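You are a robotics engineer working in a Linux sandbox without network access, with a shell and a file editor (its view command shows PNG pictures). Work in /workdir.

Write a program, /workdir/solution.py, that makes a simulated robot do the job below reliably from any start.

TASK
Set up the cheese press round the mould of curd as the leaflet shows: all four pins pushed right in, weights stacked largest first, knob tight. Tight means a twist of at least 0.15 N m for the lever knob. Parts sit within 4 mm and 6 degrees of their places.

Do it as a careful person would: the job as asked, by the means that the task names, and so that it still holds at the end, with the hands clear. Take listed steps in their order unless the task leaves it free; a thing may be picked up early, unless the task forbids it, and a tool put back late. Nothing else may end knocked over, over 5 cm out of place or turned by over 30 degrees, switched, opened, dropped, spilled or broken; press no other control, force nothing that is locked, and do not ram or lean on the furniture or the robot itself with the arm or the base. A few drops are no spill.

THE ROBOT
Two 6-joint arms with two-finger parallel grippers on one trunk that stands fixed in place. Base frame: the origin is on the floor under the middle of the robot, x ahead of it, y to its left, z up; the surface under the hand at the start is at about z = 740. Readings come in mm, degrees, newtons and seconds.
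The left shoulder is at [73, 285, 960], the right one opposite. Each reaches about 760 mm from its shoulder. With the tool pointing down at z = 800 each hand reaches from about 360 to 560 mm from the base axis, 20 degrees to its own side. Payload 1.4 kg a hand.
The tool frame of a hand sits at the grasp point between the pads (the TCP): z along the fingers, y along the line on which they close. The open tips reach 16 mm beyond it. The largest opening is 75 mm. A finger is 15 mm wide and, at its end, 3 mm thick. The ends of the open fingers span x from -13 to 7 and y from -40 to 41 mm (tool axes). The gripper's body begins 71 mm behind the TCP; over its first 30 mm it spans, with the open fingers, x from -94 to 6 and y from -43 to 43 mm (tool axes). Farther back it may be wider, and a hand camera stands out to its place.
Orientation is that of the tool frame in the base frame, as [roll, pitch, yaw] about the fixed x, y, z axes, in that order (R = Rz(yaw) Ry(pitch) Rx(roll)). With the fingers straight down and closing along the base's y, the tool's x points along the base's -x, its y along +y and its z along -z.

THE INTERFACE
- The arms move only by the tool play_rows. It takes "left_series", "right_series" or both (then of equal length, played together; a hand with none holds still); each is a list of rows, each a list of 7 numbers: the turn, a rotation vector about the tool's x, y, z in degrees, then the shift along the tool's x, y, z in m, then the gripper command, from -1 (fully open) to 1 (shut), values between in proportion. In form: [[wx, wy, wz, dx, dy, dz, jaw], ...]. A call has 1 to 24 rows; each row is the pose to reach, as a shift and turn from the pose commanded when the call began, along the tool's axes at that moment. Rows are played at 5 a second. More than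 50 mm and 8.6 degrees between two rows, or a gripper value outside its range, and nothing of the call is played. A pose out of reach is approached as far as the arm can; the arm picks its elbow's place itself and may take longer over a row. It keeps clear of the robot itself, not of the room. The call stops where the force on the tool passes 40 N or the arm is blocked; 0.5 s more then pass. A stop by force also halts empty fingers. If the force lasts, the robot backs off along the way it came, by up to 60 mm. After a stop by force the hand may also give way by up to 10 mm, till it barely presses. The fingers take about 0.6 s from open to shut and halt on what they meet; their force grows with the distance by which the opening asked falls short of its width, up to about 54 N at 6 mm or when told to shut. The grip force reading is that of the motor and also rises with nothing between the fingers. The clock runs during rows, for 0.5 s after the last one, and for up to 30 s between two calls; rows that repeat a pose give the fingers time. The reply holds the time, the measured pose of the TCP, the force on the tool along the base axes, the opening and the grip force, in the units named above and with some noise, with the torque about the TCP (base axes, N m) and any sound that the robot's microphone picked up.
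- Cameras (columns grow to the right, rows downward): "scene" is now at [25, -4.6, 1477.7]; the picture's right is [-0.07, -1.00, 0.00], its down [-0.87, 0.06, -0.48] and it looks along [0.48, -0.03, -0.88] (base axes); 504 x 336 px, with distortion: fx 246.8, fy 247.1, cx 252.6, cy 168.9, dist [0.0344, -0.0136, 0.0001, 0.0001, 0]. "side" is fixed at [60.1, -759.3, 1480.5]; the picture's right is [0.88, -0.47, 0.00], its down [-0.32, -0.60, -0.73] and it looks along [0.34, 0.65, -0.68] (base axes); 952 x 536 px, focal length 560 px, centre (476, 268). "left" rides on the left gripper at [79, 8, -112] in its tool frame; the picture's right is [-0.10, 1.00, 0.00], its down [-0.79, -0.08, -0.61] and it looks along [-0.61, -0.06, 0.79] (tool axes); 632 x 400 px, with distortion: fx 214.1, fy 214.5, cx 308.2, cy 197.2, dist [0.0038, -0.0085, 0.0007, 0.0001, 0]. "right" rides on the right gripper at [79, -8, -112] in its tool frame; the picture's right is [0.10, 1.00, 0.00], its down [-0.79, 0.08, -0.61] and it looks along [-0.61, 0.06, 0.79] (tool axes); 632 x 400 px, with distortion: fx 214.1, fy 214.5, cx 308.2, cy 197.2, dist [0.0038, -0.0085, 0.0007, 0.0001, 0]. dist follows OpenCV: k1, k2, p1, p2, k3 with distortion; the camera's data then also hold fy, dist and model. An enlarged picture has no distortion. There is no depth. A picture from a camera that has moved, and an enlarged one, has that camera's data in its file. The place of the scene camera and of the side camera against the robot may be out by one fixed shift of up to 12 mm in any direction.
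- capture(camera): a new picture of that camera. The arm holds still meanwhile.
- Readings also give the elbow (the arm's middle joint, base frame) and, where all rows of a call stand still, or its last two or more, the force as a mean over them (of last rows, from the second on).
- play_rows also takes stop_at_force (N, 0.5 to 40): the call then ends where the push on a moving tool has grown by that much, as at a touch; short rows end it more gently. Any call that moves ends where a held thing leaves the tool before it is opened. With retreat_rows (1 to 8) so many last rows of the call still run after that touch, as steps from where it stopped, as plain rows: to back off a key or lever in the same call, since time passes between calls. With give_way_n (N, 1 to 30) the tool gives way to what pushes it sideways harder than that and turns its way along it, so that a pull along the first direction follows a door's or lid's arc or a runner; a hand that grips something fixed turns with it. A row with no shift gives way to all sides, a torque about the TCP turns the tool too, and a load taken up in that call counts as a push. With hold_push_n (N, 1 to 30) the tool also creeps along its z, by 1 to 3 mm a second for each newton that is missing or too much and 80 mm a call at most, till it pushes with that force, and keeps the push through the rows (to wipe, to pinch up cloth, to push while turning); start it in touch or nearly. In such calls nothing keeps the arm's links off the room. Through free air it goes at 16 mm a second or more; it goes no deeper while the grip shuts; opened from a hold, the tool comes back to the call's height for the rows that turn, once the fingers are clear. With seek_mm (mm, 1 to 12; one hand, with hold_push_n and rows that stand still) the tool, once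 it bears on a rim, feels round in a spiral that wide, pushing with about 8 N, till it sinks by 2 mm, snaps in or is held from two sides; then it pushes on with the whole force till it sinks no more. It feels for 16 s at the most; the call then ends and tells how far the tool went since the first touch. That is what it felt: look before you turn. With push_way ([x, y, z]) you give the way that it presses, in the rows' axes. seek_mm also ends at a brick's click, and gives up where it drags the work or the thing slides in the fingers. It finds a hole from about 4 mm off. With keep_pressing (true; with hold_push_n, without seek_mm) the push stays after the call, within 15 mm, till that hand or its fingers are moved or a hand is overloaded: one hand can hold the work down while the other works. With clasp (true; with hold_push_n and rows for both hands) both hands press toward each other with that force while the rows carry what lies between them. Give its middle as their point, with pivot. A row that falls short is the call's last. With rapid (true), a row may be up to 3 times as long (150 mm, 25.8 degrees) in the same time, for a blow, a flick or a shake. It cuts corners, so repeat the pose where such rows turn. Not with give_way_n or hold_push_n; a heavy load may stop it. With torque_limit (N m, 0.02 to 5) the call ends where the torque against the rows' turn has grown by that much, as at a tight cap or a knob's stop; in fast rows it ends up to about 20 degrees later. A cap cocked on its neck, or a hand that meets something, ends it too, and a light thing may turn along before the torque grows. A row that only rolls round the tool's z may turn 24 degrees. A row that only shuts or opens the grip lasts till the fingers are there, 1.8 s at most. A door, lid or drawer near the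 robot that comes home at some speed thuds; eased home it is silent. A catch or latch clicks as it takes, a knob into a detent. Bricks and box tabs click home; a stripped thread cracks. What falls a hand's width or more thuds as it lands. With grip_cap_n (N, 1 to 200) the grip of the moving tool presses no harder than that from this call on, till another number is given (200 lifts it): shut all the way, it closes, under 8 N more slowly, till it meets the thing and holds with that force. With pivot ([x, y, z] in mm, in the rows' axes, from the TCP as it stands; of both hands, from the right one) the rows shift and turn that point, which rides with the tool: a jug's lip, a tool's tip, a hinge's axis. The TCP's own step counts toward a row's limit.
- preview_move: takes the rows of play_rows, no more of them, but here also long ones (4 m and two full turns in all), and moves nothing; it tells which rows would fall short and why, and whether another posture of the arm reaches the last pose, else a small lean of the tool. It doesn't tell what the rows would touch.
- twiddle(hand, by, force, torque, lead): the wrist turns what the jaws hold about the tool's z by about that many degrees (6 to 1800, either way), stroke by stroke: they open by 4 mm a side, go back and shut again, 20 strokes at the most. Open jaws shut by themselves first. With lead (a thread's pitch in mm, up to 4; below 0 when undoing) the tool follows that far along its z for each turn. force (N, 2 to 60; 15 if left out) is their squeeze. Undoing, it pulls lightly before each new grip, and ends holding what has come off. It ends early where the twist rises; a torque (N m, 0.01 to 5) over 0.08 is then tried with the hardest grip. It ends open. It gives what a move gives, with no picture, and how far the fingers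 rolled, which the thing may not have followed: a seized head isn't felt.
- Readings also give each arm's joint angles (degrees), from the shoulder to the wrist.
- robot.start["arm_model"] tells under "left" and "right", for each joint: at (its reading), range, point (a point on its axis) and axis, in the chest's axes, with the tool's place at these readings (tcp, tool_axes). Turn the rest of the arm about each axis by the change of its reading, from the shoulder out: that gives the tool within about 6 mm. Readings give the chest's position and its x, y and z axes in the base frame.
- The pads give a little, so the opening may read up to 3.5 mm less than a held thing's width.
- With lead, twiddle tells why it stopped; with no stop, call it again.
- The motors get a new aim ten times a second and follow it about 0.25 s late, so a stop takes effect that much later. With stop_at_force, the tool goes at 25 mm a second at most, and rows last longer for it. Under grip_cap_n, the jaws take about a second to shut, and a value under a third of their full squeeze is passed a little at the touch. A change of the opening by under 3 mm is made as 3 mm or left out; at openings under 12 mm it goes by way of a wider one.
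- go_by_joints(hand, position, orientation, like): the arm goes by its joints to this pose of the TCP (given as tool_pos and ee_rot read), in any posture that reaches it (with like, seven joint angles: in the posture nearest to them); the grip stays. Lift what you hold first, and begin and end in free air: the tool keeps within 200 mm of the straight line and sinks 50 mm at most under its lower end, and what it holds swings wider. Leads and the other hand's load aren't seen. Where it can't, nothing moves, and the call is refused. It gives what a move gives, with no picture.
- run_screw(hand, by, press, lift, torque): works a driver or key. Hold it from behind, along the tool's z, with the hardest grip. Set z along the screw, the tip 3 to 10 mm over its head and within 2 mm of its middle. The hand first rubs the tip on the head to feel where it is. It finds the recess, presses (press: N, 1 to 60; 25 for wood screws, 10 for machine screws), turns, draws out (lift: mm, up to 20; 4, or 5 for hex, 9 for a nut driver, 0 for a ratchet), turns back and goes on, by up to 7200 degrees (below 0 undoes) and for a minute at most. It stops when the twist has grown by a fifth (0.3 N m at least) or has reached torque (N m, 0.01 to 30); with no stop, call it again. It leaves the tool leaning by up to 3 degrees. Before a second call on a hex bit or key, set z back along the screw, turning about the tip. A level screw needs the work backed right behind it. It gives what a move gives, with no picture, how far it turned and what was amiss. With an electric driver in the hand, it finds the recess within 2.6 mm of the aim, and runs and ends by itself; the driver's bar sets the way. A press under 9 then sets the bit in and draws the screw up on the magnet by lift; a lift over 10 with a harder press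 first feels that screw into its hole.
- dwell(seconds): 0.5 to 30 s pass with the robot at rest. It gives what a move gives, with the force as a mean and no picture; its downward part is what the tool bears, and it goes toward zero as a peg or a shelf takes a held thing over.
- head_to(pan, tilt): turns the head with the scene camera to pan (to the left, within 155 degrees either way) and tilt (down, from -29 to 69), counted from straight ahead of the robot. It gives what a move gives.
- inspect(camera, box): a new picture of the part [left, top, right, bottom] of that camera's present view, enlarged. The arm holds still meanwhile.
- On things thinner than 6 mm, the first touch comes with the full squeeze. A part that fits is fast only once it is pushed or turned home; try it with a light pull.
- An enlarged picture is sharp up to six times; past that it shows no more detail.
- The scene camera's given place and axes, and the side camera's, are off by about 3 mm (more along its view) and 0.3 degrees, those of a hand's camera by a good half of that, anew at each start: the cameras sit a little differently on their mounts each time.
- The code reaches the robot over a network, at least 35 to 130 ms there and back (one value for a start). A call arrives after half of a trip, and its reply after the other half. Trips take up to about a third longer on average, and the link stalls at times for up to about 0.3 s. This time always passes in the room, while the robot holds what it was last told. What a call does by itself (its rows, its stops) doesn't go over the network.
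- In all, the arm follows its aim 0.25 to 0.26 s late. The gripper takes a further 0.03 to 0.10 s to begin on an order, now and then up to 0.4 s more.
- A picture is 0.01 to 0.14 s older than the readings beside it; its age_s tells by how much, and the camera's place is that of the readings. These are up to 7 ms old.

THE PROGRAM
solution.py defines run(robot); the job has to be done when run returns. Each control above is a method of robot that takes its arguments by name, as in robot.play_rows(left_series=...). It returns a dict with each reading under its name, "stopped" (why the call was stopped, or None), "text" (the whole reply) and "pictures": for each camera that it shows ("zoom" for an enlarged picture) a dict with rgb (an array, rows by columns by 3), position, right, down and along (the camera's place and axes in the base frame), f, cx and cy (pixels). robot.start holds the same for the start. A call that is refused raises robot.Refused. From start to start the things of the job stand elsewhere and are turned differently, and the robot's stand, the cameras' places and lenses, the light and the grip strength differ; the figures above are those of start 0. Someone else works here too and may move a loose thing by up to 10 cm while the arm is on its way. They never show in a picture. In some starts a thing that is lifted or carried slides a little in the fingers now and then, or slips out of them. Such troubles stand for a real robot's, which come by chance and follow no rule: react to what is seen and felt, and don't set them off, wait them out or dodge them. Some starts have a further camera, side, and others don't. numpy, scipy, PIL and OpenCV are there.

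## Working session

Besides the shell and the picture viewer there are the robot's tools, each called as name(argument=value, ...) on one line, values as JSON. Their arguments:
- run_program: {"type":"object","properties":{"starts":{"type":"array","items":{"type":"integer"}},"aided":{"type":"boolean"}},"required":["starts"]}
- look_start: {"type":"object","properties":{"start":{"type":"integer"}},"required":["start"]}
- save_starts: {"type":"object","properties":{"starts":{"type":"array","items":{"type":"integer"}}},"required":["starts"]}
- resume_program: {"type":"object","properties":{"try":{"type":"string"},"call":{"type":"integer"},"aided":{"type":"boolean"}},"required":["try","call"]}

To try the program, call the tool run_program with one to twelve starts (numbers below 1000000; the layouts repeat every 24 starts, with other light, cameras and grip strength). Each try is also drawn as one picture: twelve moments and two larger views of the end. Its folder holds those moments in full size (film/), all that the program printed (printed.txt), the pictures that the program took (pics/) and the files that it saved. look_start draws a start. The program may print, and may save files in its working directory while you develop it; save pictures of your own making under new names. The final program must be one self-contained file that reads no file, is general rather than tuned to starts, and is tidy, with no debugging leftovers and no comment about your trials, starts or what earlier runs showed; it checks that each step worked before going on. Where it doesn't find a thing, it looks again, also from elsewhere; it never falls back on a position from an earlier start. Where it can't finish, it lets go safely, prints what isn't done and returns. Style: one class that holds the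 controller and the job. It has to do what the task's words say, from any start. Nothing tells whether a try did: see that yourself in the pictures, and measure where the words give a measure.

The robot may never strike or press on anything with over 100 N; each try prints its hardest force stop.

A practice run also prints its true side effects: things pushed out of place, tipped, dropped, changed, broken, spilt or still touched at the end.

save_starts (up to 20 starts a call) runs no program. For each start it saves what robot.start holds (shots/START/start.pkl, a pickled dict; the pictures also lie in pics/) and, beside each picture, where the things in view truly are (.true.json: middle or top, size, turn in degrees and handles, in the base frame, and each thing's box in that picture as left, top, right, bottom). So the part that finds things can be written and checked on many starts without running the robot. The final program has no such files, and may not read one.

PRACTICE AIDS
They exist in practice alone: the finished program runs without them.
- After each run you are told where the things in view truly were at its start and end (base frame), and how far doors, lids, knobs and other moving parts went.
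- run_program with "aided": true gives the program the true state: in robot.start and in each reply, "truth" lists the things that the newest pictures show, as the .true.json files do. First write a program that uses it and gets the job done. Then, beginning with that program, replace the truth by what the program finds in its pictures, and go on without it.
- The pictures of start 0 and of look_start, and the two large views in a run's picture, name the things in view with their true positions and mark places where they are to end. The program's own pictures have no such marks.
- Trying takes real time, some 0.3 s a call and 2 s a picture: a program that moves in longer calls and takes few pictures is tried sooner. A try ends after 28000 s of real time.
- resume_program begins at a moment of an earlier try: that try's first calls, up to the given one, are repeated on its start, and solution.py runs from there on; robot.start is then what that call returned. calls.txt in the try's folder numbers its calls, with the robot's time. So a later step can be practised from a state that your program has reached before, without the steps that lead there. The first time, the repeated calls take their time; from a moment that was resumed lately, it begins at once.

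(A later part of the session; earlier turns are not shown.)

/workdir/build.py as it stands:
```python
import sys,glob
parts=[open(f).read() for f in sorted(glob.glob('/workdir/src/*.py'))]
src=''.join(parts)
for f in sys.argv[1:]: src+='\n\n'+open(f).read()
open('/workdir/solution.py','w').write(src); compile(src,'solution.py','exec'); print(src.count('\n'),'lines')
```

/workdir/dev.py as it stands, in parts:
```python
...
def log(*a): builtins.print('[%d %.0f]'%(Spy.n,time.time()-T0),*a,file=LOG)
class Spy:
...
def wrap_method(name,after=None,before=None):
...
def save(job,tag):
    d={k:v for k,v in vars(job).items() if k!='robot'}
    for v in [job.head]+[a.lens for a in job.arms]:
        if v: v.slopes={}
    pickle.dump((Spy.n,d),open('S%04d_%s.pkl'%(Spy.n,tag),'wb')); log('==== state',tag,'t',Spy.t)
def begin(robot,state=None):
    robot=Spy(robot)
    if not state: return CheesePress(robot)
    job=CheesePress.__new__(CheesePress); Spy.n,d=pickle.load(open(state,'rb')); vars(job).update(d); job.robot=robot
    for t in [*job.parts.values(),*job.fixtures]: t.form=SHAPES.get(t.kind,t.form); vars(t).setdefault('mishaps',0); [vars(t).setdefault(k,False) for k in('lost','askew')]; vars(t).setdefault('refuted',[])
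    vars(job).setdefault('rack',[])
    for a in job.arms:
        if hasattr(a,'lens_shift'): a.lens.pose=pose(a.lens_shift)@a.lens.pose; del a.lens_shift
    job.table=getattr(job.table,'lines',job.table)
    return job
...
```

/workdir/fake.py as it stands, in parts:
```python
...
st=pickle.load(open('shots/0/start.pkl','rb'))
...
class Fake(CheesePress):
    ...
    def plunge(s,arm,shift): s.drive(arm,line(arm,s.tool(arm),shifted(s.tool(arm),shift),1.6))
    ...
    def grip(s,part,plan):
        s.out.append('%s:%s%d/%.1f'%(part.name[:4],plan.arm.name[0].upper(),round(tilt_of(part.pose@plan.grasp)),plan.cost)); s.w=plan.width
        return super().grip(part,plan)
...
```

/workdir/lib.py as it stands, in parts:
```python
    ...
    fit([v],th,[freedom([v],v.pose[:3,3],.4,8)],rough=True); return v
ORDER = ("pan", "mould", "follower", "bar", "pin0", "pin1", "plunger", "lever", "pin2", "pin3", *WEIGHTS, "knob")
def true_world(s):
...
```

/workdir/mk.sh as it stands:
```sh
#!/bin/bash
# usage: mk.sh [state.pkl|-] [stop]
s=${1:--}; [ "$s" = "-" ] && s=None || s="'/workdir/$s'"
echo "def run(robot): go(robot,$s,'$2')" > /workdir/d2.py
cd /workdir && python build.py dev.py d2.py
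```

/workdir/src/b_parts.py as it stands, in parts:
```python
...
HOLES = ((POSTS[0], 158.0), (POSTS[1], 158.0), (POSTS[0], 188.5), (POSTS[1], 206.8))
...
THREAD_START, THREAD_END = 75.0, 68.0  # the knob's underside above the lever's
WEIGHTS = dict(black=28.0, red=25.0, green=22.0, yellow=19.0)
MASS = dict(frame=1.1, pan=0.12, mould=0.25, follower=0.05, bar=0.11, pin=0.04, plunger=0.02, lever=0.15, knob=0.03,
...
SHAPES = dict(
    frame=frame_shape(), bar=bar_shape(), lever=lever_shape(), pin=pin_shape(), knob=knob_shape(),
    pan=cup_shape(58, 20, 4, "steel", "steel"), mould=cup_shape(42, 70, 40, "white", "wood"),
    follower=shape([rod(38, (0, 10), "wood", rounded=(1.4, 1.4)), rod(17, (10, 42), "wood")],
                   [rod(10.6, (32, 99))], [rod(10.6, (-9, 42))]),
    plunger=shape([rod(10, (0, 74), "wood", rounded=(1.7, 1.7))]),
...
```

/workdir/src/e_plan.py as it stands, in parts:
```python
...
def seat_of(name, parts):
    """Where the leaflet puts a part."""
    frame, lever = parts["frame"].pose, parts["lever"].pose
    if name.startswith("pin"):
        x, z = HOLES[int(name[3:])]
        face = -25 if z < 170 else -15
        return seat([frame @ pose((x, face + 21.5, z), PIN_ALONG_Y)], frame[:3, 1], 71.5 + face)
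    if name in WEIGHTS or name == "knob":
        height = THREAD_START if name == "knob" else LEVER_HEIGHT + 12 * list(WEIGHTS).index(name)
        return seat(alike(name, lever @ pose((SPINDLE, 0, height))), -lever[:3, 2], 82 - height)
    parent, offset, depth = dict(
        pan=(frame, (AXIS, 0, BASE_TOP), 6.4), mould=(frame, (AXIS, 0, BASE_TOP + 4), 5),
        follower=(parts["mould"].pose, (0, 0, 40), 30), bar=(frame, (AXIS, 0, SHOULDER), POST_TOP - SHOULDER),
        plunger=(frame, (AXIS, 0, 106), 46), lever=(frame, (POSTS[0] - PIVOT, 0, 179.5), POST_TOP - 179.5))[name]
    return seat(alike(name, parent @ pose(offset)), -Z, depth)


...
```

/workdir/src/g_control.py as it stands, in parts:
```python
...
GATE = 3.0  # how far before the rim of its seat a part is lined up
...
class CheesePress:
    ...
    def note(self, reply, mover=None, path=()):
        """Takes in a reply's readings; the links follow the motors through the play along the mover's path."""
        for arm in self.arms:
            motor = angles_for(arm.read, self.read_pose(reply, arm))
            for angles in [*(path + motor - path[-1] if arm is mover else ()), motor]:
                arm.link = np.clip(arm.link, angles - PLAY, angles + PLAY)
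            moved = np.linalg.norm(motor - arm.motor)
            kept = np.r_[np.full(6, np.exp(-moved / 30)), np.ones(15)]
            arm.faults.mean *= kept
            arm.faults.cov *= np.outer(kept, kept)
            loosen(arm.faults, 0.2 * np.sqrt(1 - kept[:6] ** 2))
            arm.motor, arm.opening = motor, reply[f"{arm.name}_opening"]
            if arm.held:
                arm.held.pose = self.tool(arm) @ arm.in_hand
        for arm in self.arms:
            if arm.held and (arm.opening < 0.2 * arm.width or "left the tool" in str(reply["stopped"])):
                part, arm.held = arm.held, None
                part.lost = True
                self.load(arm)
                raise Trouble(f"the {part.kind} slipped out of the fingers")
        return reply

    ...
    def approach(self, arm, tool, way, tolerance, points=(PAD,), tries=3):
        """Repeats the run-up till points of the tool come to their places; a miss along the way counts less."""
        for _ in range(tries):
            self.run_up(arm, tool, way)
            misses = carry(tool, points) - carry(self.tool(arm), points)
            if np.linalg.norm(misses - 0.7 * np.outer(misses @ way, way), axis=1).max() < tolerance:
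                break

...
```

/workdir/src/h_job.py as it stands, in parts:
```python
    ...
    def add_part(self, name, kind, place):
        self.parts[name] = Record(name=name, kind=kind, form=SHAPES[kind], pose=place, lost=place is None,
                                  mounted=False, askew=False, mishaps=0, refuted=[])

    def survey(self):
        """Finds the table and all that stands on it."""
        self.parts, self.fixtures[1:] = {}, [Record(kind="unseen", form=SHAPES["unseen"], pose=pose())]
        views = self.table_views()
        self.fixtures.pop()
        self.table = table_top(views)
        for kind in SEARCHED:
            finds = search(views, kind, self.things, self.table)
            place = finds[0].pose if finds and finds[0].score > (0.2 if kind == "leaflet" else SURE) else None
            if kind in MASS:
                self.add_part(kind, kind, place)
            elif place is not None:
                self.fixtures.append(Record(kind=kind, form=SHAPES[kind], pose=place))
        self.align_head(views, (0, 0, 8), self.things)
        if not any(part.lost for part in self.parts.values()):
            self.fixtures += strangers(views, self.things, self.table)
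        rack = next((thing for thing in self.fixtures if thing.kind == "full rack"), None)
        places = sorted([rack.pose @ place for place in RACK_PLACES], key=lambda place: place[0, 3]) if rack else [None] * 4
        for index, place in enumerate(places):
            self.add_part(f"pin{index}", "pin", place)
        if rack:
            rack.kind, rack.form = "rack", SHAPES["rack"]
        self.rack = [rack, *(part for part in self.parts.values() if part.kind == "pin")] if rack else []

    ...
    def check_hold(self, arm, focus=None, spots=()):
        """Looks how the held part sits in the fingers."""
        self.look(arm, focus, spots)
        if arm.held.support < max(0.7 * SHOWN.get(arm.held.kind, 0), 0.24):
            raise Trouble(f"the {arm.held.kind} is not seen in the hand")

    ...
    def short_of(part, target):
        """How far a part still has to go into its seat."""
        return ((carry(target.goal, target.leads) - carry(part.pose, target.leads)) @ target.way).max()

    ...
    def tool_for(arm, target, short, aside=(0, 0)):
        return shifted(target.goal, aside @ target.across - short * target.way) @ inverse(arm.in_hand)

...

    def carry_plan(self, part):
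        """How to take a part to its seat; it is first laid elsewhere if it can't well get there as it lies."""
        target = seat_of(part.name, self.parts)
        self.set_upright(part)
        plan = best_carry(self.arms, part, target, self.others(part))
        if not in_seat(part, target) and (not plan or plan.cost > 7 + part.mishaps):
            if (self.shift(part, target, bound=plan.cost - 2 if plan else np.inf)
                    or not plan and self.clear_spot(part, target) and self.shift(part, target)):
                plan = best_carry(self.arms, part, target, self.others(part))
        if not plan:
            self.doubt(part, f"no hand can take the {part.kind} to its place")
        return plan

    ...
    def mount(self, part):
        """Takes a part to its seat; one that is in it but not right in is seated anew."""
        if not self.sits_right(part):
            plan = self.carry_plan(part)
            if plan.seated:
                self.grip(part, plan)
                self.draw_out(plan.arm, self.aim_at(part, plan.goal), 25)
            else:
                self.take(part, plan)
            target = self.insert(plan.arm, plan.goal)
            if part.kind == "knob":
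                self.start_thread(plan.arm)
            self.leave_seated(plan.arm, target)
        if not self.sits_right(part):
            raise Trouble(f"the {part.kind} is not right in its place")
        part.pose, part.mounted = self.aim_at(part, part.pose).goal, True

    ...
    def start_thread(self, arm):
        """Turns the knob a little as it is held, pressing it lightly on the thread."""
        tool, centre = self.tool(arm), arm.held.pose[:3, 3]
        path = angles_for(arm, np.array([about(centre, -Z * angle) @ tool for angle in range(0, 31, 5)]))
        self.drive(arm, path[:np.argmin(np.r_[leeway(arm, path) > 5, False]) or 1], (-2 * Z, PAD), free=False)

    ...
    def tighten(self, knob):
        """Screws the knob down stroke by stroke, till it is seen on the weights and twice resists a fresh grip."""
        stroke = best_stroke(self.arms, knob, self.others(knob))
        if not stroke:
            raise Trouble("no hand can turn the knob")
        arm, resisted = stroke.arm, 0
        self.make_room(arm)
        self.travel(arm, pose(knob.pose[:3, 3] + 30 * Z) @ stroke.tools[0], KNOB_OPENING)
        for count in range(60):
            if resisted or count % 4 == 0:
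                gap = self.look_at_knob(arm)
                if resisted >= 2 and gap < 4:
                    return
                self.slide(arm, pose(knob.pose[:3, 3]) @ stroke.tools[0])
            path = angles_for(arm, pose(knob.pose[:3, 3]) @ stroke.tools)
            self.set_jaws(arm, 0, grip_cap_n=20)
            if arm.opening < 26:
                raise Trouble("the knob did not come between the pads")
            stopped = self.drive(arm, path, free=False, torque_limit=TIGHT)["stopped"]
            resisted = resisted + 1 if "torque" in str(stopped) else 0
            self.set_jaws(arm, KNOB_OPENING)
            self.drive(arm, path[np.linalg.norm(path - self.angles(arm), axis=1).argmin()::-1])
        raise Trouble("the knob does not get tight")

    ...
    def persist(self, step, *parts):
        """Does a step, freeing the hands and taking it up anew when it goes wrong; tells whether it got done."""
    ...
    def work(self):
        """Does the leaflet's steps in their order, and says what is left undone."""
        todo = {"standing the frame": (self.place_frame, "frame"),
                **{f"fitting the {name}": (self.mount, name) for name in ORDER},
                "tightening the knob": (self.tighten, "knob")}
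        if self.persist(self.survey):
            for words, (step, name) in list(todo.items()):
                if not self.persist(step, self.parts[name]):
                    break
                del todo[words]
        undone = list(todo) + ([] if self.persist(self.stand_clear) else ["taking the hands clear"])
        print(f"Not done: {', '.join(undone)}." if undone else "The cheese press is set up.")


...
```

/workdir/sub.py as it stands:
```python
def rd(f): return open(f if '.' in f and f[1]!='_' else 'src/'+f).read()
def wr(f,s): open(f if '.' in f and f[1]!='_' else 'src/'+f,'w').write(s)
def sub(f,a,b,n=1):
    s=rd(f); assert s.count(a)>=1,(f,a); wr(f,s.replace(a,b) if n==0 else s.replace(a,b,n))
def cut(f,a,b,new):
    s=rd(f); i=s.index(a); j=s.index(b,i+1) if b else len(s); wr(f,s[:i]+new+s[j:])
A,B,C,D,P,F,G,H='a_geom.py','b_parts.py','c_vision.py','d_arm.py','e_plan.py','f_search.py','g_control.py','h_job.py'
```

```bash
cd /workdir && grep -n "pin%d\|pin0\|pin3" lib.py fake.py d8.py | cut -c1-200; python - <<'E'
from sub import *
import re
sub(B,'''WEIGHTS = dict(black''','''PINS = ("first pin", "second pin", "third pin", "fourth pin")  # in the order of their holes
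WEIGHTS = dict(black''',1)
sub(P,'''    if name.startswith("pin"):
        x, z = HOLES[int(name[3:])]
''','''    if name in PINS:
        x, z = HOLES[PINS.index(name)]
''',1)
sub(G,'''"bar", "pin0", "pin1", "plunger", "lever", "pin2", "pin3", *WEIGHTS''','''"bar", *PINS[:2], "plunger", "lever", *PINS[2:], *WEIGHTS''',1)
sub(H,'''        for index, place in enumerate(places):
            self.add_part(f"pin{index}", "pin", place)
''','''        for name, place in zip(PINS, places):
            self.add_part(name, "pin", place)
''',1)
sub(H,'''        self.parts[name] = Record(name=name, kind=kind, form=SHAPES[kind], pose=place, lost=place is None,
                                  mounted=False, askew=False, mishaps=0, refuted=[])
''','''        self.parts[name] = Record(name=name, kind=kind, label=f"{name} weight" if kind in WEIGHTS else name, pose=place,
                                  form=SHAPES[kind], lost=place is None, mounted=False, askew=False, mishaps=0, refuted=[])
''',1)
for f in (G,H):
    s=open(f).read(); s=s.replace('{part.kind}','{part.label}').replace('{arm.held.kind}','{arm.held.label}'); open(f,'w').write(s)
sub(H,'''        todo = {"standing the frame": (self.place_frame, "frame"),
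                **{f"fitting the {name}": (self.mount, name) for name in ORDER},
                "tightening the knob": (self.tighten, "knob")}
        if self.persist(self.survey):
            for words, (step, name) in list(todo.items()):
                if not self.persist(step, self.parts[name]):
                    break
                del todo[words]
        undone = list(todo) + ([] if self.persist(self.stand_clear) else ["taking the hands clear"])
''','''        undone = ["the whole job"]
        if self.persist(self.survey):
            todo = [("standing", self.place_frame, self.parts["frame"]),
                    *[("fitting", self.mount, self.parts[name]) for name in ORDER],
                    ("tightening", self.tighten, self.parts["knob"])]
            while todo and self.persist(*todo[0][1:]):
                del todo[0]
            undone = [f"{doing} the {part.label}" for doing, _, part in todo]
        if not self.persist(self.stand_clear):
            undone.append("taking the hands clear")
''',1)
sub(H,'''                if resisted >= 2 and gap < 4:''','''                if resisted >= 2 and gap < 0.45 * resisted:''',1)
sub(H,'''till it is seen on the weights and twice resists a fresh grip.''','''till it is seen on the weights and resists one fresh grip after another.''',1)
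sub(H,'''    def carry_plan(self, part):''','''    def centre(self, arm, target):
        """Lifts a part that has play in its seat and sets it down again, making up for how far it has strayed."""
        aside = np.zeros(2)
        for _ in range(3):
            strayed = target.across @ (arm.held.pose - target.goal)[:3, 3]
            if np.linalg.norm(strayed) < 0.9:
                break
            aside -= 0.8 * strayed
            self.approach(arm, self.tool_for(arm, target, GATE, aside), target.way, 0.7, tries=2)
            self.plunge(arm, target.way * (self.short_of(arm.held, target) + 1))

    def carry_plan(self, part):''',1)
sub(H,'''            if part.kind == "knob":
                self.start_thread(plan.arm)
''','''            if part.kind == "mould":
                self.centre(plan.arm, target)
            if part.kind == "knob":
                self.start_thread(plan.arm)
''',1)
E
cat lib.py | cut -c1-220
```

```text
lib.py:46:ORDER = ("pan", "mould", "follower", "bar", "pin0", "pin1", "plunger", "lever", "pin2", "pin3", *WEIGHTS, "knob")
lib.py:52:        elif t.kind=='pin': t.name='pin%d'%k; parts[t.name]=t; k+=1
fake.py:12:        for n in ['bar','lever','pin0','pan','mould','follower','plunger','black','red','green','yellow','knob']:
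fake.py:15:                grp=[(parts['pin%d'%i],p2['pin%d'%i]) for i in range(4)]+[(fx[1],f2[1])] if n=='pin0' else [(parts[n],p2[n])]
fake.py:42:            for k,p in enumerate(sorted([s.parts['pin%d'%k].pose for k in range(4)],key=lambda p:p[0,3])): s.parts['pin%d'%k].pose=p
d8.py:4:    names=['pin0','pin3','knob','plunger','follower','mould','pan','bar','lever','black','red','green','yellow','knob','lever']
import glob,pickle,sys,os,json
for _f in ('a_geom','b_parts','c_vision','d_arm','e_plan','f_search'): exec(open('/workdir/src/%s.py'%_f).read())
from PIL import Image
from mont import mont
np.set_printoptions(precision=2,suppress=True,linewidth=200)
def draw(view,things,screens=(),k=2,crop=None,gap=2.5):
    im=cv2.resize(np.clip(view.rgb,0,255).astype(np.uint8),None,fx=k,fy=k,interpolation=cv2.INTER_CUBIC)
    e=visible_edges(view,things,screens,gap=gap)
    for p,c in zip(e.pixel,e.contrast):
        q=np.round((p+.5)*k-.5).astype(int); im[q[1]:q[1]+1+(k>2),q[0]:q[0]+1+(k>2)]=(0,255,0) if c.any() else (255,0,255)
    if crop is not None: im=im[int(crop[1]*k):int(crop[3]*k),int(crop[0]*k):int(crop[2]*k)]
    return Image.fromarray(im)
NAMES={'press frame':'frame','whey pan':'pan','cheese mould':'mould','follower disc':'follower','guide bar':'bar','plunger rod':'plunger','press lever':'lever','steel pin':'pin','black weight':'black','red weight':'red',
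def truth(s):
    T={}
    for f in sorted(glob.glob(f'/workdir/shots/{s%24}/pics/*.true.json')):
        for t in json.load(open(f))['things']: T[(t['name'],tuple(t['centre']))]=t
    return list(T.values())
def true_things(T):
    out=[]
    for t in T:
        n=NAMES[t['name']];c=np.array(t['centre'])
        out.append(Record(name=n,kind=n,form=SHAPES[n],pose=upright(c,t['yaw']+90) if n=='pin' else upright([c[0],c[1],740],t['yaw'])))
    pins=[t for t in out if t.name=='pin']
    if len(pins)==4: out.append(Record(name='rack',kind='rack',form=SHAPES['rack'],pose=pose(np.mean([p.pose[:3,3] for p in pins],0)*[1,1,0]+Z*740,pins[0].pose[:3,:3])))
    return out
def read_pose(r,h): return pose(r[h+'_tool_pos'],Rotation.from_euler('xyz',r[h+'_ee_rot'],degrees=True).as_matrix())
def wire(im,view,thing,k=1,col=(0,255,0)):
    im=np.array(im)
    for pc in thing.form.pieces:
        px=(project(view,carry(thing.pose,pc.corners))[0]+.5)*k-.5
        cv2.polylines(im,[(cv2.convexHull(px.astype(np.float32))*16).astype(np.int32)],True,col,1,cv2.LINE_AA,4)
    return Image.fromarray(im)
def ray(v,px):
    f=(np.array(px,float)-v.middle)/v.focal
    g=f.copy()
    for _ in range(5):
        s=g@g; g=f/(1+v.bend[0]*s+v.bend[1]*s*s)
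    return unit(v.pose[:3,:3]@np.r_[g,1])
def onplane(v,px,z=740):
    r=ray(v,px); e=v.pose[:3,3]; return e+r*(z-e[2])/r[2]
def sideview(s,cam='side'):
    d=pickle.load(open(f'/workdir/shots/{s}/start.pkl','rb'))
    v=make_view(d['pictures'][cam]); th=true_things(truth(s))
    fit([v],th,[freedom([v],v.pose[:3,3],.4,8)],rough=True); return v
ORDER = ("pan", "mould", "follower", "bar", "pin0", "pin1", "plunger", "lever", "pin2", "pin3", *WEIGHTS, "knob")
def true_world(s):
    T=true_things(truth(s)); parts={}; fx=[Record(kind='robot',form=SHAPES['robot'],pose=pose())]; k=0
    for t in T:
        t.mounted=False; t.mishaps=0; t.lost=t.askew=False; t.refuted=[]
        if t.kind=='rack': fx.append(t)
        elif t.kind=='pin': t.name='pin%d'%k; parts[t.name]=t; k+=1
        else: parts[t.name]=t
    return parts,fx
def tilt_of(T): return np.degrees(np.arctan2(-T[2,0],-T[2,2]))Traceback (most recent call last):
  File "<stdin>", line 22, in <module>
FileNotFoundError: [Errno 2] No such file or directory: 'g_control.py'
```

```bash
cd /workdir && python - <<'E'
from sub import *
for f in (G,H):
    f='/workdir/src/'+f
    s=open(f).read(); s=s.replace('{part.kind}','{part.label}').replace('{arm.held.kind}','{arm.held.label}'); open(f,'w').write(s)
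sub(H,'''        todo = {"standing the frame": (self.place_frame, "frame"),
                **{f"fitting the {name}": (self.mount, name) for name in ORDER},
                "tightening the knob": (self.tighten, "knob")}
        if self.persist(self.survey):
            for words, (step, name) in list(todo.items()):
                if not self.persist(step, self.parts[name]):
                    break
                del todo[words]
        undone = list(todo) + ([] if self.persist(self.stand_clear) else ["taking the hands clear"])
''','''        undone = ["the whole job"]
        if self.persist(self.survey):
            todo = [("standing", self.place_frame, self.parts["frame"]),
                    *[("fitting", self.mount, self.parts[name]) for name in ORDER],
                    ("tightening", self.tighten, self.parts["knob"])]
            while todo and self.persist(*todo[0][1:]):
                del todo[0]
            undone = [f"{doing} the {part.label}" for doing, _, part in todo]
        if not self.persist(self.stand_clear):
            undone.append("taking the hands clear")
''',1)
sub(H,'''                if resisted >= 2 and gap < 4:''','''                if resisted >= 2 and gap < 0.45 * resisted:''',1)
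sub(H,'''till it is seen on the weights and twice resists a fresh grip.''','''till it is seen on the weights and resists one fresh grip after another.''',1)
sub(H,'''    def carry_plan(self, part):''','''    def centre(self, arm, target):
        """Lifts a part that has play in its seat and sets it down again, making up for how far it has strayed."""
        aside = np.zeros(2)
        for _ in range(3):
            strayed = target.across @ (arm.held.pose - target.goal)[:3, 3]
            if np.linalg.norm(strayed) < 0.9:
                break
            aside -= 0.8 * strayed
            self.approach(arm, self.tool_for(arm, target, GATE, aside), target.way, 0.7, tries=2)
            self.plunge(arm, target.way * (self.short_of(arm.held, target) + 1))

    def carry_plan(self, part):''',1)
sub(H,'''            if part.kind == "knob":
                self.start_thread(plan.arm)
''','''            if part.kind == "mould":
                self.centre(plan.arm, target)
            if part.kind == "knob":
                self.start_thread(plan.arm)
''',1)
import re
s=open('lib.py').read()
s=s.replace('"pin0", "pin1"','*PINS[:2]').replace('"pin2", "pin3"','*PINS[2:]').replace("t.name='pin%d'%k;","t.name=t.label=PINS[k];").replace("t.mounted=False; t.mishaps=0;","t.mounted=False; t.label=t.name; t.mishaps=0;"); open('lib.py','w').write(s)
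s=open('fake.py').read()
s=s.replace("'pin%d'%i","PINS[i]").replace("'pin%d'%k","PINS[k]").replace("part.name[:4]","(part.name if part.kind!='pin' else 'pin%d'%PINS.index(part.name))[:4]"); open('fake.py','w').write(s)
s=open('d8.py').read().replace("'pin0','pin3'","PINS[0],PINS[3]"); open('d8.py','w').write(s)
s=open('dev.py').read()
s=s.replace("vars(t).setdefault('mishaps',0);","vars(t).setdefault('mishaps',0); vars(t).setdefault('label',t.kind);").replace("(Spy.n,tag),'wb')","(Spy.n,tag.replace(' ','_')),'wb')")
s+='''
wrap_method('centre',lambda s,r,b,arm,target:log(' centred',st(s,arm,target)))
'''
open('dev.py','w').write(s)
E
OMP_NUM_THREADS=1 python fake.py 5 | tail -3; ./mk.sh - bar
```

```text
5 bar:R20/4.6 >(360,-540,59) fram:L50/1.3 >(445,-15,-110) pan:L25/1.1 moul:L25/1.1 foll:L25/1.0 bar:R35/2.8 pin0:R20/3.2 >(360,150,29) pin0:L25/1.3 pin1:R15/2.8 >(480,-330,29) pin1:R25/1.3 plun:L30/1.1 leve:R30/4.0 pin2:R-5/3.8 >(300,-210,-90) pin2:L30/1.3 pin3:R25/1.9 blac:R30/1.3 red:R50/3.0 gree:R50/2.4 yell:R30/1.6 knob:R35/1.1 stroke r15/40 | 17s cpu, 719s sim
2380 lines
```

run_program(starts=[170,171,184,189], aided=true)

```text
start 170: the program ran to its end; ended at 336 s after 168 calls; force stops 0; side effects: none; picture: runs/053_start170/film.png
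truly, at the start (base frame, mm): press frame middle [556.0, -8.0, 850.0], turned -102.0 degrees; whey pan middle [342.0, 382.0, 750.0], turned 170.0 degrees; cheese mould middle [391.0, 150.0, 775.0], turned 93.0 degrees; follower disc middle [541.0, 296.0, 761.0], turned 158.0 degrees; guide bar middle [389.0, -38.0, 749.0], turned -94.0 degrees; plunger rod middle [385.0, 269.0, 777.0], turned 77.0 degrees; press lever middle [294.0, -63.0, 781.0], turned -83.0 degrees; steel pin middle [321.0, -317.0, 749.0], turned -101.0 degrees; steel pin middle [312.0, -358.0, 749.0], turned -101.0 degrees; steel pin middle [305.0, -398.0, 749.0], turned -101.0 degrees; steel pin middle [297.0, -439.0, 749.0], turned -101.0 degrees; black weight middle [442.0, -324.0, 746.0], turned -74.0 degrees; red weight middle [518.0, -361.0, 746.0], turned -86.0 degrees; green weight middle [549.0, -256.0, 746.0], turned -118.0 degrees; yellow weight middle [466.0, -432.0, 746.0], turned -124.0 degrees; lever knob middle [588.0, -592.0, 754.0], turned -17.0 degrees
truly, at the end (base frame, mm): press frame middle [480.0, -57.0, 850.0], turned -121.0 degrees; whey pan middle [497.0, -33.0, 780.0], turned -12.0 degrees; cheese mould middle [495.0, -32.0, 809.0], turned 41.0 degrees; follower disc middle [496.0, -32.0, 835.0], turned 127.0 degrees; guide bar middle [363.0, -595.0, 749.0], turned 60.0 degrees; plunger rod middle [385.0, 269.0, 777.0], turned 77.0 degrees; press lever middle [294.0, -63.0, 781.0], turned -83.0 degrees; steel pin middle [321.0, -317.0, 749.0], turned -101.0 degrees; steel pin middle [312.0, -358.0, 749.0], turned -101.0 degrees; steel pin middle [305.0, -398.0, 749.0], turned -101.0 degrees; steel pin middle [297.0, -439.0, 749.0], turned -101.0 degrees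; black weight middle [442.0, -324.0, 746.0], turned -74.0 degrees; red weight middle [518.0, -361.0, 746.0], turned -86.0 degrees; green weight middle [549.0, -256.0, 746.0], turned -118.0 degrees; yellow weight middle [466.0, -432.0, 746.0], turned -124.0 degrees; lever knob middle [588.0, -592.0, 754.0], turned -17.0 degrees

start 171: the program ran to its end; ended at 275 s after 139 calls; force stops 0; side effects: none; picture: runs/053_start171/film.png
truly, at the start (base frame, mm): press frame middle [547.0, -60.0, 850.0], turned -82.0 degrees; whey pan middle [596.0, 197.0, 750.0], turned -107.0 degrees; cheese mould middle [378.0, 184.0, 775.0], turned -175.0 degrees; follower disc middle [389.0, 434.0, 761.0], turned -111.0 degrees; guide bar middle [369.0, -55.0, 749.0], turned -107.0 degrees; plunger rod middle [509.0, 329.0, 777.0], turned 95.0 degrees; press lever middle [277.0, -75.0, 781.0], turned -92.0 degrees; steel pin middle [311.0, -341.0, 749.0], turned -79.0 degrees; steel pin middle [319.0, -382.0, 749.0], turned -79.0 degrees; steel pin middle [326.0, -422.0, 749.0], turned -79.0 degrees; steel pin middle [334.0, -463.0, 749.0], turned -79.0 degrees; black weight middle [465.0, -286.0, 746.0], turned 109.0 degrees; red weight middle [551.0, -454.0, 746.0], turned 131.0 degrees; green weight middle [587.0, -309.0, 746.0], turned -94.0 degrees; yellow weight middle [529.0, -371.0, 746.0], turned -105.0 degrees; lever knob middle [426.0, -511.0, 754.0], turned 42.0 degrees
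truly, at the end (base frame, mm): press frame middle [511.0, -116.0, 850.0], turned -119.0 degrees; whey pan middle [527.0, -91.0, 780.0], turned -136.0 degrees; cheese mould middle [526.0, -90.0, 809.0], turned 137.0 degrees; follower disc middle [527.0, -90.0, 835.0], turned -141.0 degrees; guide bar middle [369.0, -55.0, 749.0], turned -107.0 degrees; plunger rod middle [509.0, 329.0, 777.0], turned 95.0 degrees; press lever middle [277.0, -75.0, 781.0], turned -92.0 degrees; steel pin middle [311.0, -341.0, 749.0], turned -79.0 degrees; steel pin middle [319.0, -382.0, 749.0], turned -79.0 degrees; steel pin middle [326.0, -422.0, 749.0], turned -79.0 degrees; steel pin middle [334.0, -463.0, 749.0], turned -79.0 degrees; black weight middle [372.0, -626.0, 746.0], turned 79.0 degrees; red weight middle [551.0, -454.0, 746.0], turned 131.0 degrees; green weight middle [587.0, -309.0, 746.0], turned -94.0 degrees; yellow weight middle [529.0, -371.0, 746.0], turned -105.0 degrees; lever knob middle [426.0, -511.0, 754.0], turned 42.0 degrees

start 184: the program ran to its end; ended at 301 s after 148 calls; force stops 0; side effects: none; picture: runs/053_start184/film.png
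truly, at the start (base frame, mm): press frame middle [560.0, -120.0, 850.0], turned -90.0 degrees; whey pan middle [601.0, 172.0, 750.0], turned -2.0 degrees; cheese mould middle [430.0, 136.0, 775.0], turned -87.0 degrees; follower disc middle [465.0, 267.0, 761.0], turned 121.0 degrees; guide bar middle [415.0, -188.0, 749.0], turned -81.0 degrees; plunger rod middle [364.0, 217.0, 777.0], turned -162.0 degrees; press lever middle [327.0, -46.0, 781.0], turned -91.0 degrees; steel pin middle [372.0, -353.0, 749.0], turned -72.0 degrees; steel pin middle [385.0, -393.0, 749.0], turned -72.0 degrees; steel pin middle [398.0, -432.0, 749.0], turned -72.0 degrees; steel pin middle [411.0, -472.0, 749.0], turned -72.0 degrees; black weight middle [545.0, -347.0, 746.0], turned 59.0 degrees; red weight middle [598.0, -464.0, 746.0], turned 143.0 degrees; green weight middle [726.0, -362.0, 746.0], turned 25.0 degrees; yellow weight middle [490.0, -428.0, 746.0], turned -108.0 degrees; lever knob middle [555.0, -587.0, 754.0], turned -25.0 degrees
truly, at the end (base frame, mm): press frame middle [511.0, -120.0, 850.0], turned -119.0 degrees; whey pan middle [525.0, -94.0, 780.0], turned -46.0 degrees; cheese mould middle [525.0, -94.0, 809.0], turned -134.0 degrees; follower disc middle [526.0, -93.0, 835.0], turned 106.0 degrees; guide bar middle [429.0, -601.0, 749.0], turned 149.0 degrees; plunger rod middle [364.0, 217.0, 777.0], turned -162.0 degrees; press lever middle [327.0, -46.0, 781.0], turned -91.0 degrees; steel pin middle [372.0, -353.0, 749.0], turned -72.0 degrees; steel pin middle [385.0, -393.0, 749.0], turned -72.0 degrees; steel pin middle [398.0, -432.0, 749.0], turned -72.0 degrees; steel pin middle [411.0, -472.0, 749.0], turned -72.0 degrees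; black weight middle [545.0, -347.0, 746.0], turned 59.0 degrees; red weight middle [598.0, -464.0, 746.0], turned 143.0 degrees; green weight middle [726.0, -362.0, 746.0], turned 25.0 degrees; yellow weight middle [490.0, -428.0, 746.0], turned -108.0 degrees; lever knob middle [555.0, -587.0, 754.0], turned -25.0 degrees

start 189: the program ran to its end; ended at 288 s after 139 calls; force stops 0; side effects: none; picture: runs/053_start189/film.png
truly, at the start (base frame, mm): press frame middle [518.0, -72.0, 850.0], turned -87.0 degrees; whey pan middle [507.0, 199.0, 750.0], turned -154.0 degrees; cheese mould middle [327.0, 186.0, 775.0], turned -7.0 degrees; follower disc middle [459.0, 334.0, 761.0], turned -174.0 degrees; guide bar middle [380.0, -111.0, 749.0], turned 83.0 degrees; plunger rod middle [389.0, 333.0, 777.0], turned -75.0 degrees; press lever middle [277.0, -67.0, 781.0], turned -90.0 degrees; steel pin middle [365.0, -326.0, 749.0], turned -108.0 degrees; steel pin middle [353.0, -366.0, 749.0], turned -108.0 degrees; steel pin middle [340.0, -405.0, 749.0], turned -108.0 degrees; steel pin middle [328.0, -445.0, 749.0], turned -108.0 degrees; black weight middle [478.0, -301.0, 746.0], turned 93.0 degrees; red weight middle [541.0, -417.0, 746.0], turned 141.0 degrees; green weight middle [568.0, -298.0, 746.0], turned -120.0 degrees; yellow weight middle [449.0, -396.0, 746.0], turned -115.0 degrees; lever knob middle [626.0, -472.0, 754.0], turned -82.0 degrees
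truly, at the end (base frame, mm): press frame middle [455.0, -53.0, 850.0], turned -119.0 degrees; whey pan middle [470.0, -27.0, 780.0], turned 149.0 degrees; cheese mould middle [469.0, -27.0, 809.0], turned -55.0 degrees; follower disc middle [470.0, -28.0, 835.0], turned 127.0 degrees; guide bar middle [360.0, -595.0, 749.0], turned -120.0 degrees; plunger rod middle [389.0, 333.0, 777.0], turned -75.0 degrees; press lever middle [277.0, -67.0, 781.0], turned -90.0 degrees; steel pin middle [365.0, -326.0, 749.0], turned -108.0 degrees; steel pin middle [353.0, -366.0, 749.0], turned -108.0 degrees; steel pin middle [340.0, -405.0, 749.0], turned -108.0 degrees; steel pin middle [328.0, -445.0, 749.0], turned -108.0 degrees; black weight middle [478.0, -301.0, 746.0], turned 93.0 degrees; red weight middle [541.0, -417.0, 746.0], turned 141.0 degrees; green weight middle [568.0, -298.0, 746.0], turned -120.0 degrees; yellow weight middle [449.0, -396.0, 746.0], turned -115.0 degrees; lever knob middle [626.0, -472.0, 754.0], turned -82.0 degrees
```

```bash
cd /workdir && for d in runs/053_*; do echo == $d; sed -n '/state mould/,/state bar/p' $d/log.txt | grep -E 'gate|plunged|fed|rubbed|TRUE|centred|PRINT|STOP' | cut -c1-230; done
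```

```text
== runs/053_start170
[126 492]    gate short 8.6 lat [ 0.1 -1.3] F [ 0.3 -0.3  1.8] rot [-0.2  0.1  0.1]
[127 497]    plunged depth 5 short -0.0 lat [ 1.3 -1.4] F [-0.1  0.2  0.4] rot [ 0.  -0.2  0.1]
[128 500]  fed short -0.5 lat [ 2.  -1.4] F [-0.2  0.7  3.7] rot [ 0.2 -0.3  0.1]
[130 513]    gate short 1.9 lat [-0.9  0.3] F [1.6 0.2 1.5] rot [ 0.2 -0.3 -0. ]
[131 515]    plunged depth 5 short -0.1 lat [-0.5  0.4] F [ 1.5 -0.6  1.5] rot [ 0.3 -0.3  0. ]
[131 515]  centred short -0.1 lat [-0.5  0.4] F [ 1.5 -0.6  1.5] rot [ 0.3 -0.3  0. ]
[136 526] look r hand [ 0.5 -0.   2.4] [ 0.2 -0.  -0.1] focus [-0.  -0.9 -0.6] [ 0.1  0.1 -0. ] TRUE [(array([-29.2,  -0. ,  69. ]), 0)] est [-29.5   0.6  68.4] fram:261/0.72 moul:350/0.66
[159 610]    gate short 33.3 lat [-0.9 -0.3] F [ 0.  -1.   2.3] rot [-0.1 -0.1 -0. ]
[160 615]    plunged depth 30 short 23.7 lat [-0.2 -0.1] F [ 0.1 -0.8  1.9] rot [-0.2 -0.2 -0. ]
[162 623]  fed short -0.7 lat [-0.6 -0.7] F [ 0.4 -0.9  4. ] rot [-0.3 -0.3  0. ]
[168 637] look l hand [-0.   0.8  1.6] [ 0.1 -0.1  0. ] focus [ 0.7  0.5 -0.3] [ 0.1 -0.6  0. ] TRUE [(array([-29.7,   0.8,  95. ]), 0)] est [-29.9   0.4  94.7] fram:949/0.75 foll:140/0.82
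== runs/053_start171
[98 382]    gate short 7.9 lat [0.3 0.1] F [1.2 0.2 0.2] rot [0.3 0.  0.1]
[99 387]    plunged depth 5 short 0.9 lat [ 1.3 -0.3] F [1.2 0.5 3.7] rot [ 0.4 -0.1  0. ]
[100 391]  fed short 0.8 lat [ 0.8 -0.9] F [-1.2 -2.2  3.8] rot [ 0.2 -0.2  0.2]
[101 397]    gate short 3.3 lat [-0.2  0.4] F [1.3 0.5 1. ] rot [ 0.2 -0.   0.2]
[102 400]    plunged depth 5 short 0.7 lat [ 0.7 -0.3] F [ 0.5 -0.2  1.3] rot [ 0.4 -0.2  0.2]
[102 400]  centred short 0.7 lat [ 0.7 -0.3] F [ 0.5 -0.2  1.3] rot [ 0.4 -0.2  0.2]
[107 411] look r hand [-0.2 -0.4  1.4] [-0.1 -0.  -0.1] focus [ 1.   0.4 -0.8] [ 0.1 -0.  -0. ] TRUE [(array([-30. ,   0.5,  69. ]), 0)] est [-31.2   0.7  68.2] fram:282/0.68 moul:339/0.57
[131 503]    gate short 34.2 lat [-1.  -0.8] F [-0.3 -0.7  2.2] rot [-0.2 -0.3 -0.2]
[132 507]    plunged depth 30 short 24.5 lat [-0.2 -1.1] F [ 0.  -1.3  3.1] rot [-0.3 -0.4 -0.1]
[134 516]  fed short 0.6 lat [-2.1 -2.1] F [ 1.6 -1.3  3.3] rot [-0.4 -0.5  0. ]
[139 528] look l hand [0.9 0.3 1.1] [ 0.2 -0.4 -0. ] focus [ 0.9 -0.3 -0.3] [-0.   0.1  0. ] TRUE [(array([-30.5,   1.4,  95. ]), 0)] est [-30.9   1.3  94.7] fram:848/0.76 foll:123/0.75
== runs/053_start184
[105 416]    gate short 7.9 lat [-0.   0.6] F [ 1.2 -0.4  0.5] rot [0.1 0.1 0. ]
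[106 420]    plunged depth 5 short 4.3 lat [ 1.7 -2.1] F [ 1.6 -1.   3.5] rot [ 0.4 -0.5  0. ]
[107 432]    rubbed short 0.0 lat [-2.6  1.4] F [-9.1 -3.6 -1.8] rot [-0.2  0.5  0.1]
[108 436]  fed short -0.0 lat [-1.1 -1.1] F [ 0.4 -1.8  3.7] rot [ 0.1 -0.2 -0.3]
[109 441]    gate short 3.4 lat [1.1 1. ] F [1.1 0.3 1. ] rot [-0.1  0.   0. ]
[110 444]    plunged depth 5 short 0.4 lat [1.3 0.9] F [ 0.3 -1.2  1.1] rot [-0.1 -0.1  0. ]
[111 450]    gate short 2.1 lat [-0.  1.] F [ 1.  -0.3  1.3] rot [ 0.2  0.2 -0. ]
[112 453]    plunged depth 5 short 0.3 lat [0.3 0.7] F [ 0.4 -1.   1.2] rot [ 0.3 -0.1 -0. ]
[112 453]  centred short 0.3 lat [0.3 0.7] F [ 0.4 -1.   1.2] rot [ 0.3 -0.1 -0. ]
[117 464] look r hand [-0.1 -0.1  1.4] [ 0.1  0.  -0.1] focus [-0.1  0.7 -0.4] [ 0.2  0.1 -0.2] TRUE [(array([-29.5,  -0.4,  69. ]), 0)] est [-30.5  -0.2  68.6] fram:274/0.73 moul:343/0.63
[140 561]    gate short 33.6 lat [0.6 0.4] F [ 0.1 -1.2  2.1] rot [-0.  -0.1  0.1]
[141 567]    plunged depth 30 short 23.5 lat [ 0.1 -0.4] F [ 0.8 -0.5  2.2] rot [-0.2 -0.3  0.1]
[143 577]  fed short 0.4 lat [-0.7 -1.3] F [-1.   1.5  2.7] rot [-0.2 -0.2  0.2]
[148 590] look l hand [0.5 0.2 1.3] [ 0.1 -0.2 -0. ] focus [ 0.7  0.5 -0.2] [ 0.2 -0.2  0. ] TRUE [(array([-30.9,   0. ,  95. ]), 0)] est [-30.7  -0.2  94.8] fram:816/0.79 foll:111/0.71
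== runs/053_start189
[100 411]    gate short 8.3 lat [-0.5 -0.7] F [ 0.7 -0.8  0. ] rot [-0.  -0.2 -0.2]
[101 415]    plunged depth 5 short -0.3 lat [0.1 0. ] F [ 1.3 -1.2  2.8] rot [ 0.1 -0.1 -0.1]
[102 418]  fed short -0.7 lat [0.1 0.3] F [-0.2  0.1  4.7] rot [ 0.  -0.  -0.1]
[102 418]  centred short -0.7 lat [0.1 0.3] F [-0.2  0.1  4.7] rot [ 0.  -0.  -0.1]
[107 430] look r hand [0.2 0.  1.6] [-0.  -0.1  0.1] focus [ 0.2  0.5 -0.6] [ 0.1 -0.  -0. ] TRUE [(array([-29.5,  -0.4,  69. ]), 0)] est [-30.4   0.4  68.4] fram:353/0.65 moul:294/0.74
[131 519]    gate short 33.9 lat [ 0.3 -0. ] F [ 0.1 -1.8  2.8] rot [ 0.  -0.1  0.2]
[132 524]    plunged depth 30 short 22.6 lat [ 0.4 -0.3] F [ 1.3 -0.9  2.2] rot [ 0.1 -0.1  0.3]
[134 532]  fed short 0.0 lat [-2.1 -0.8] F [-0.5  0.5  4.2] rot [-0.3 -0.1 -0.3]
[139 545] look l hand [0.3 0.8 1.1] [ 0.2 -0.1  0. ] focus [ 0.4 -0.7 -0.1] [-0.1 -0.4  0. ] TRUE [(array([-29.1,   1. ,  95. ]), 0)] est [-29.5   0.7  94.9] fram:955/0.69 foll:143/0.78
```

```bash
cd /workdir && sed -i "s/names=\[.*\]$/names=[PINS[0],'knob','plunger','follower','mould','bar','lever','red','knob','lever','plunger','knob']/" d8.py && python build.py dev.py d8.py
```

```text
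2415 lines
```

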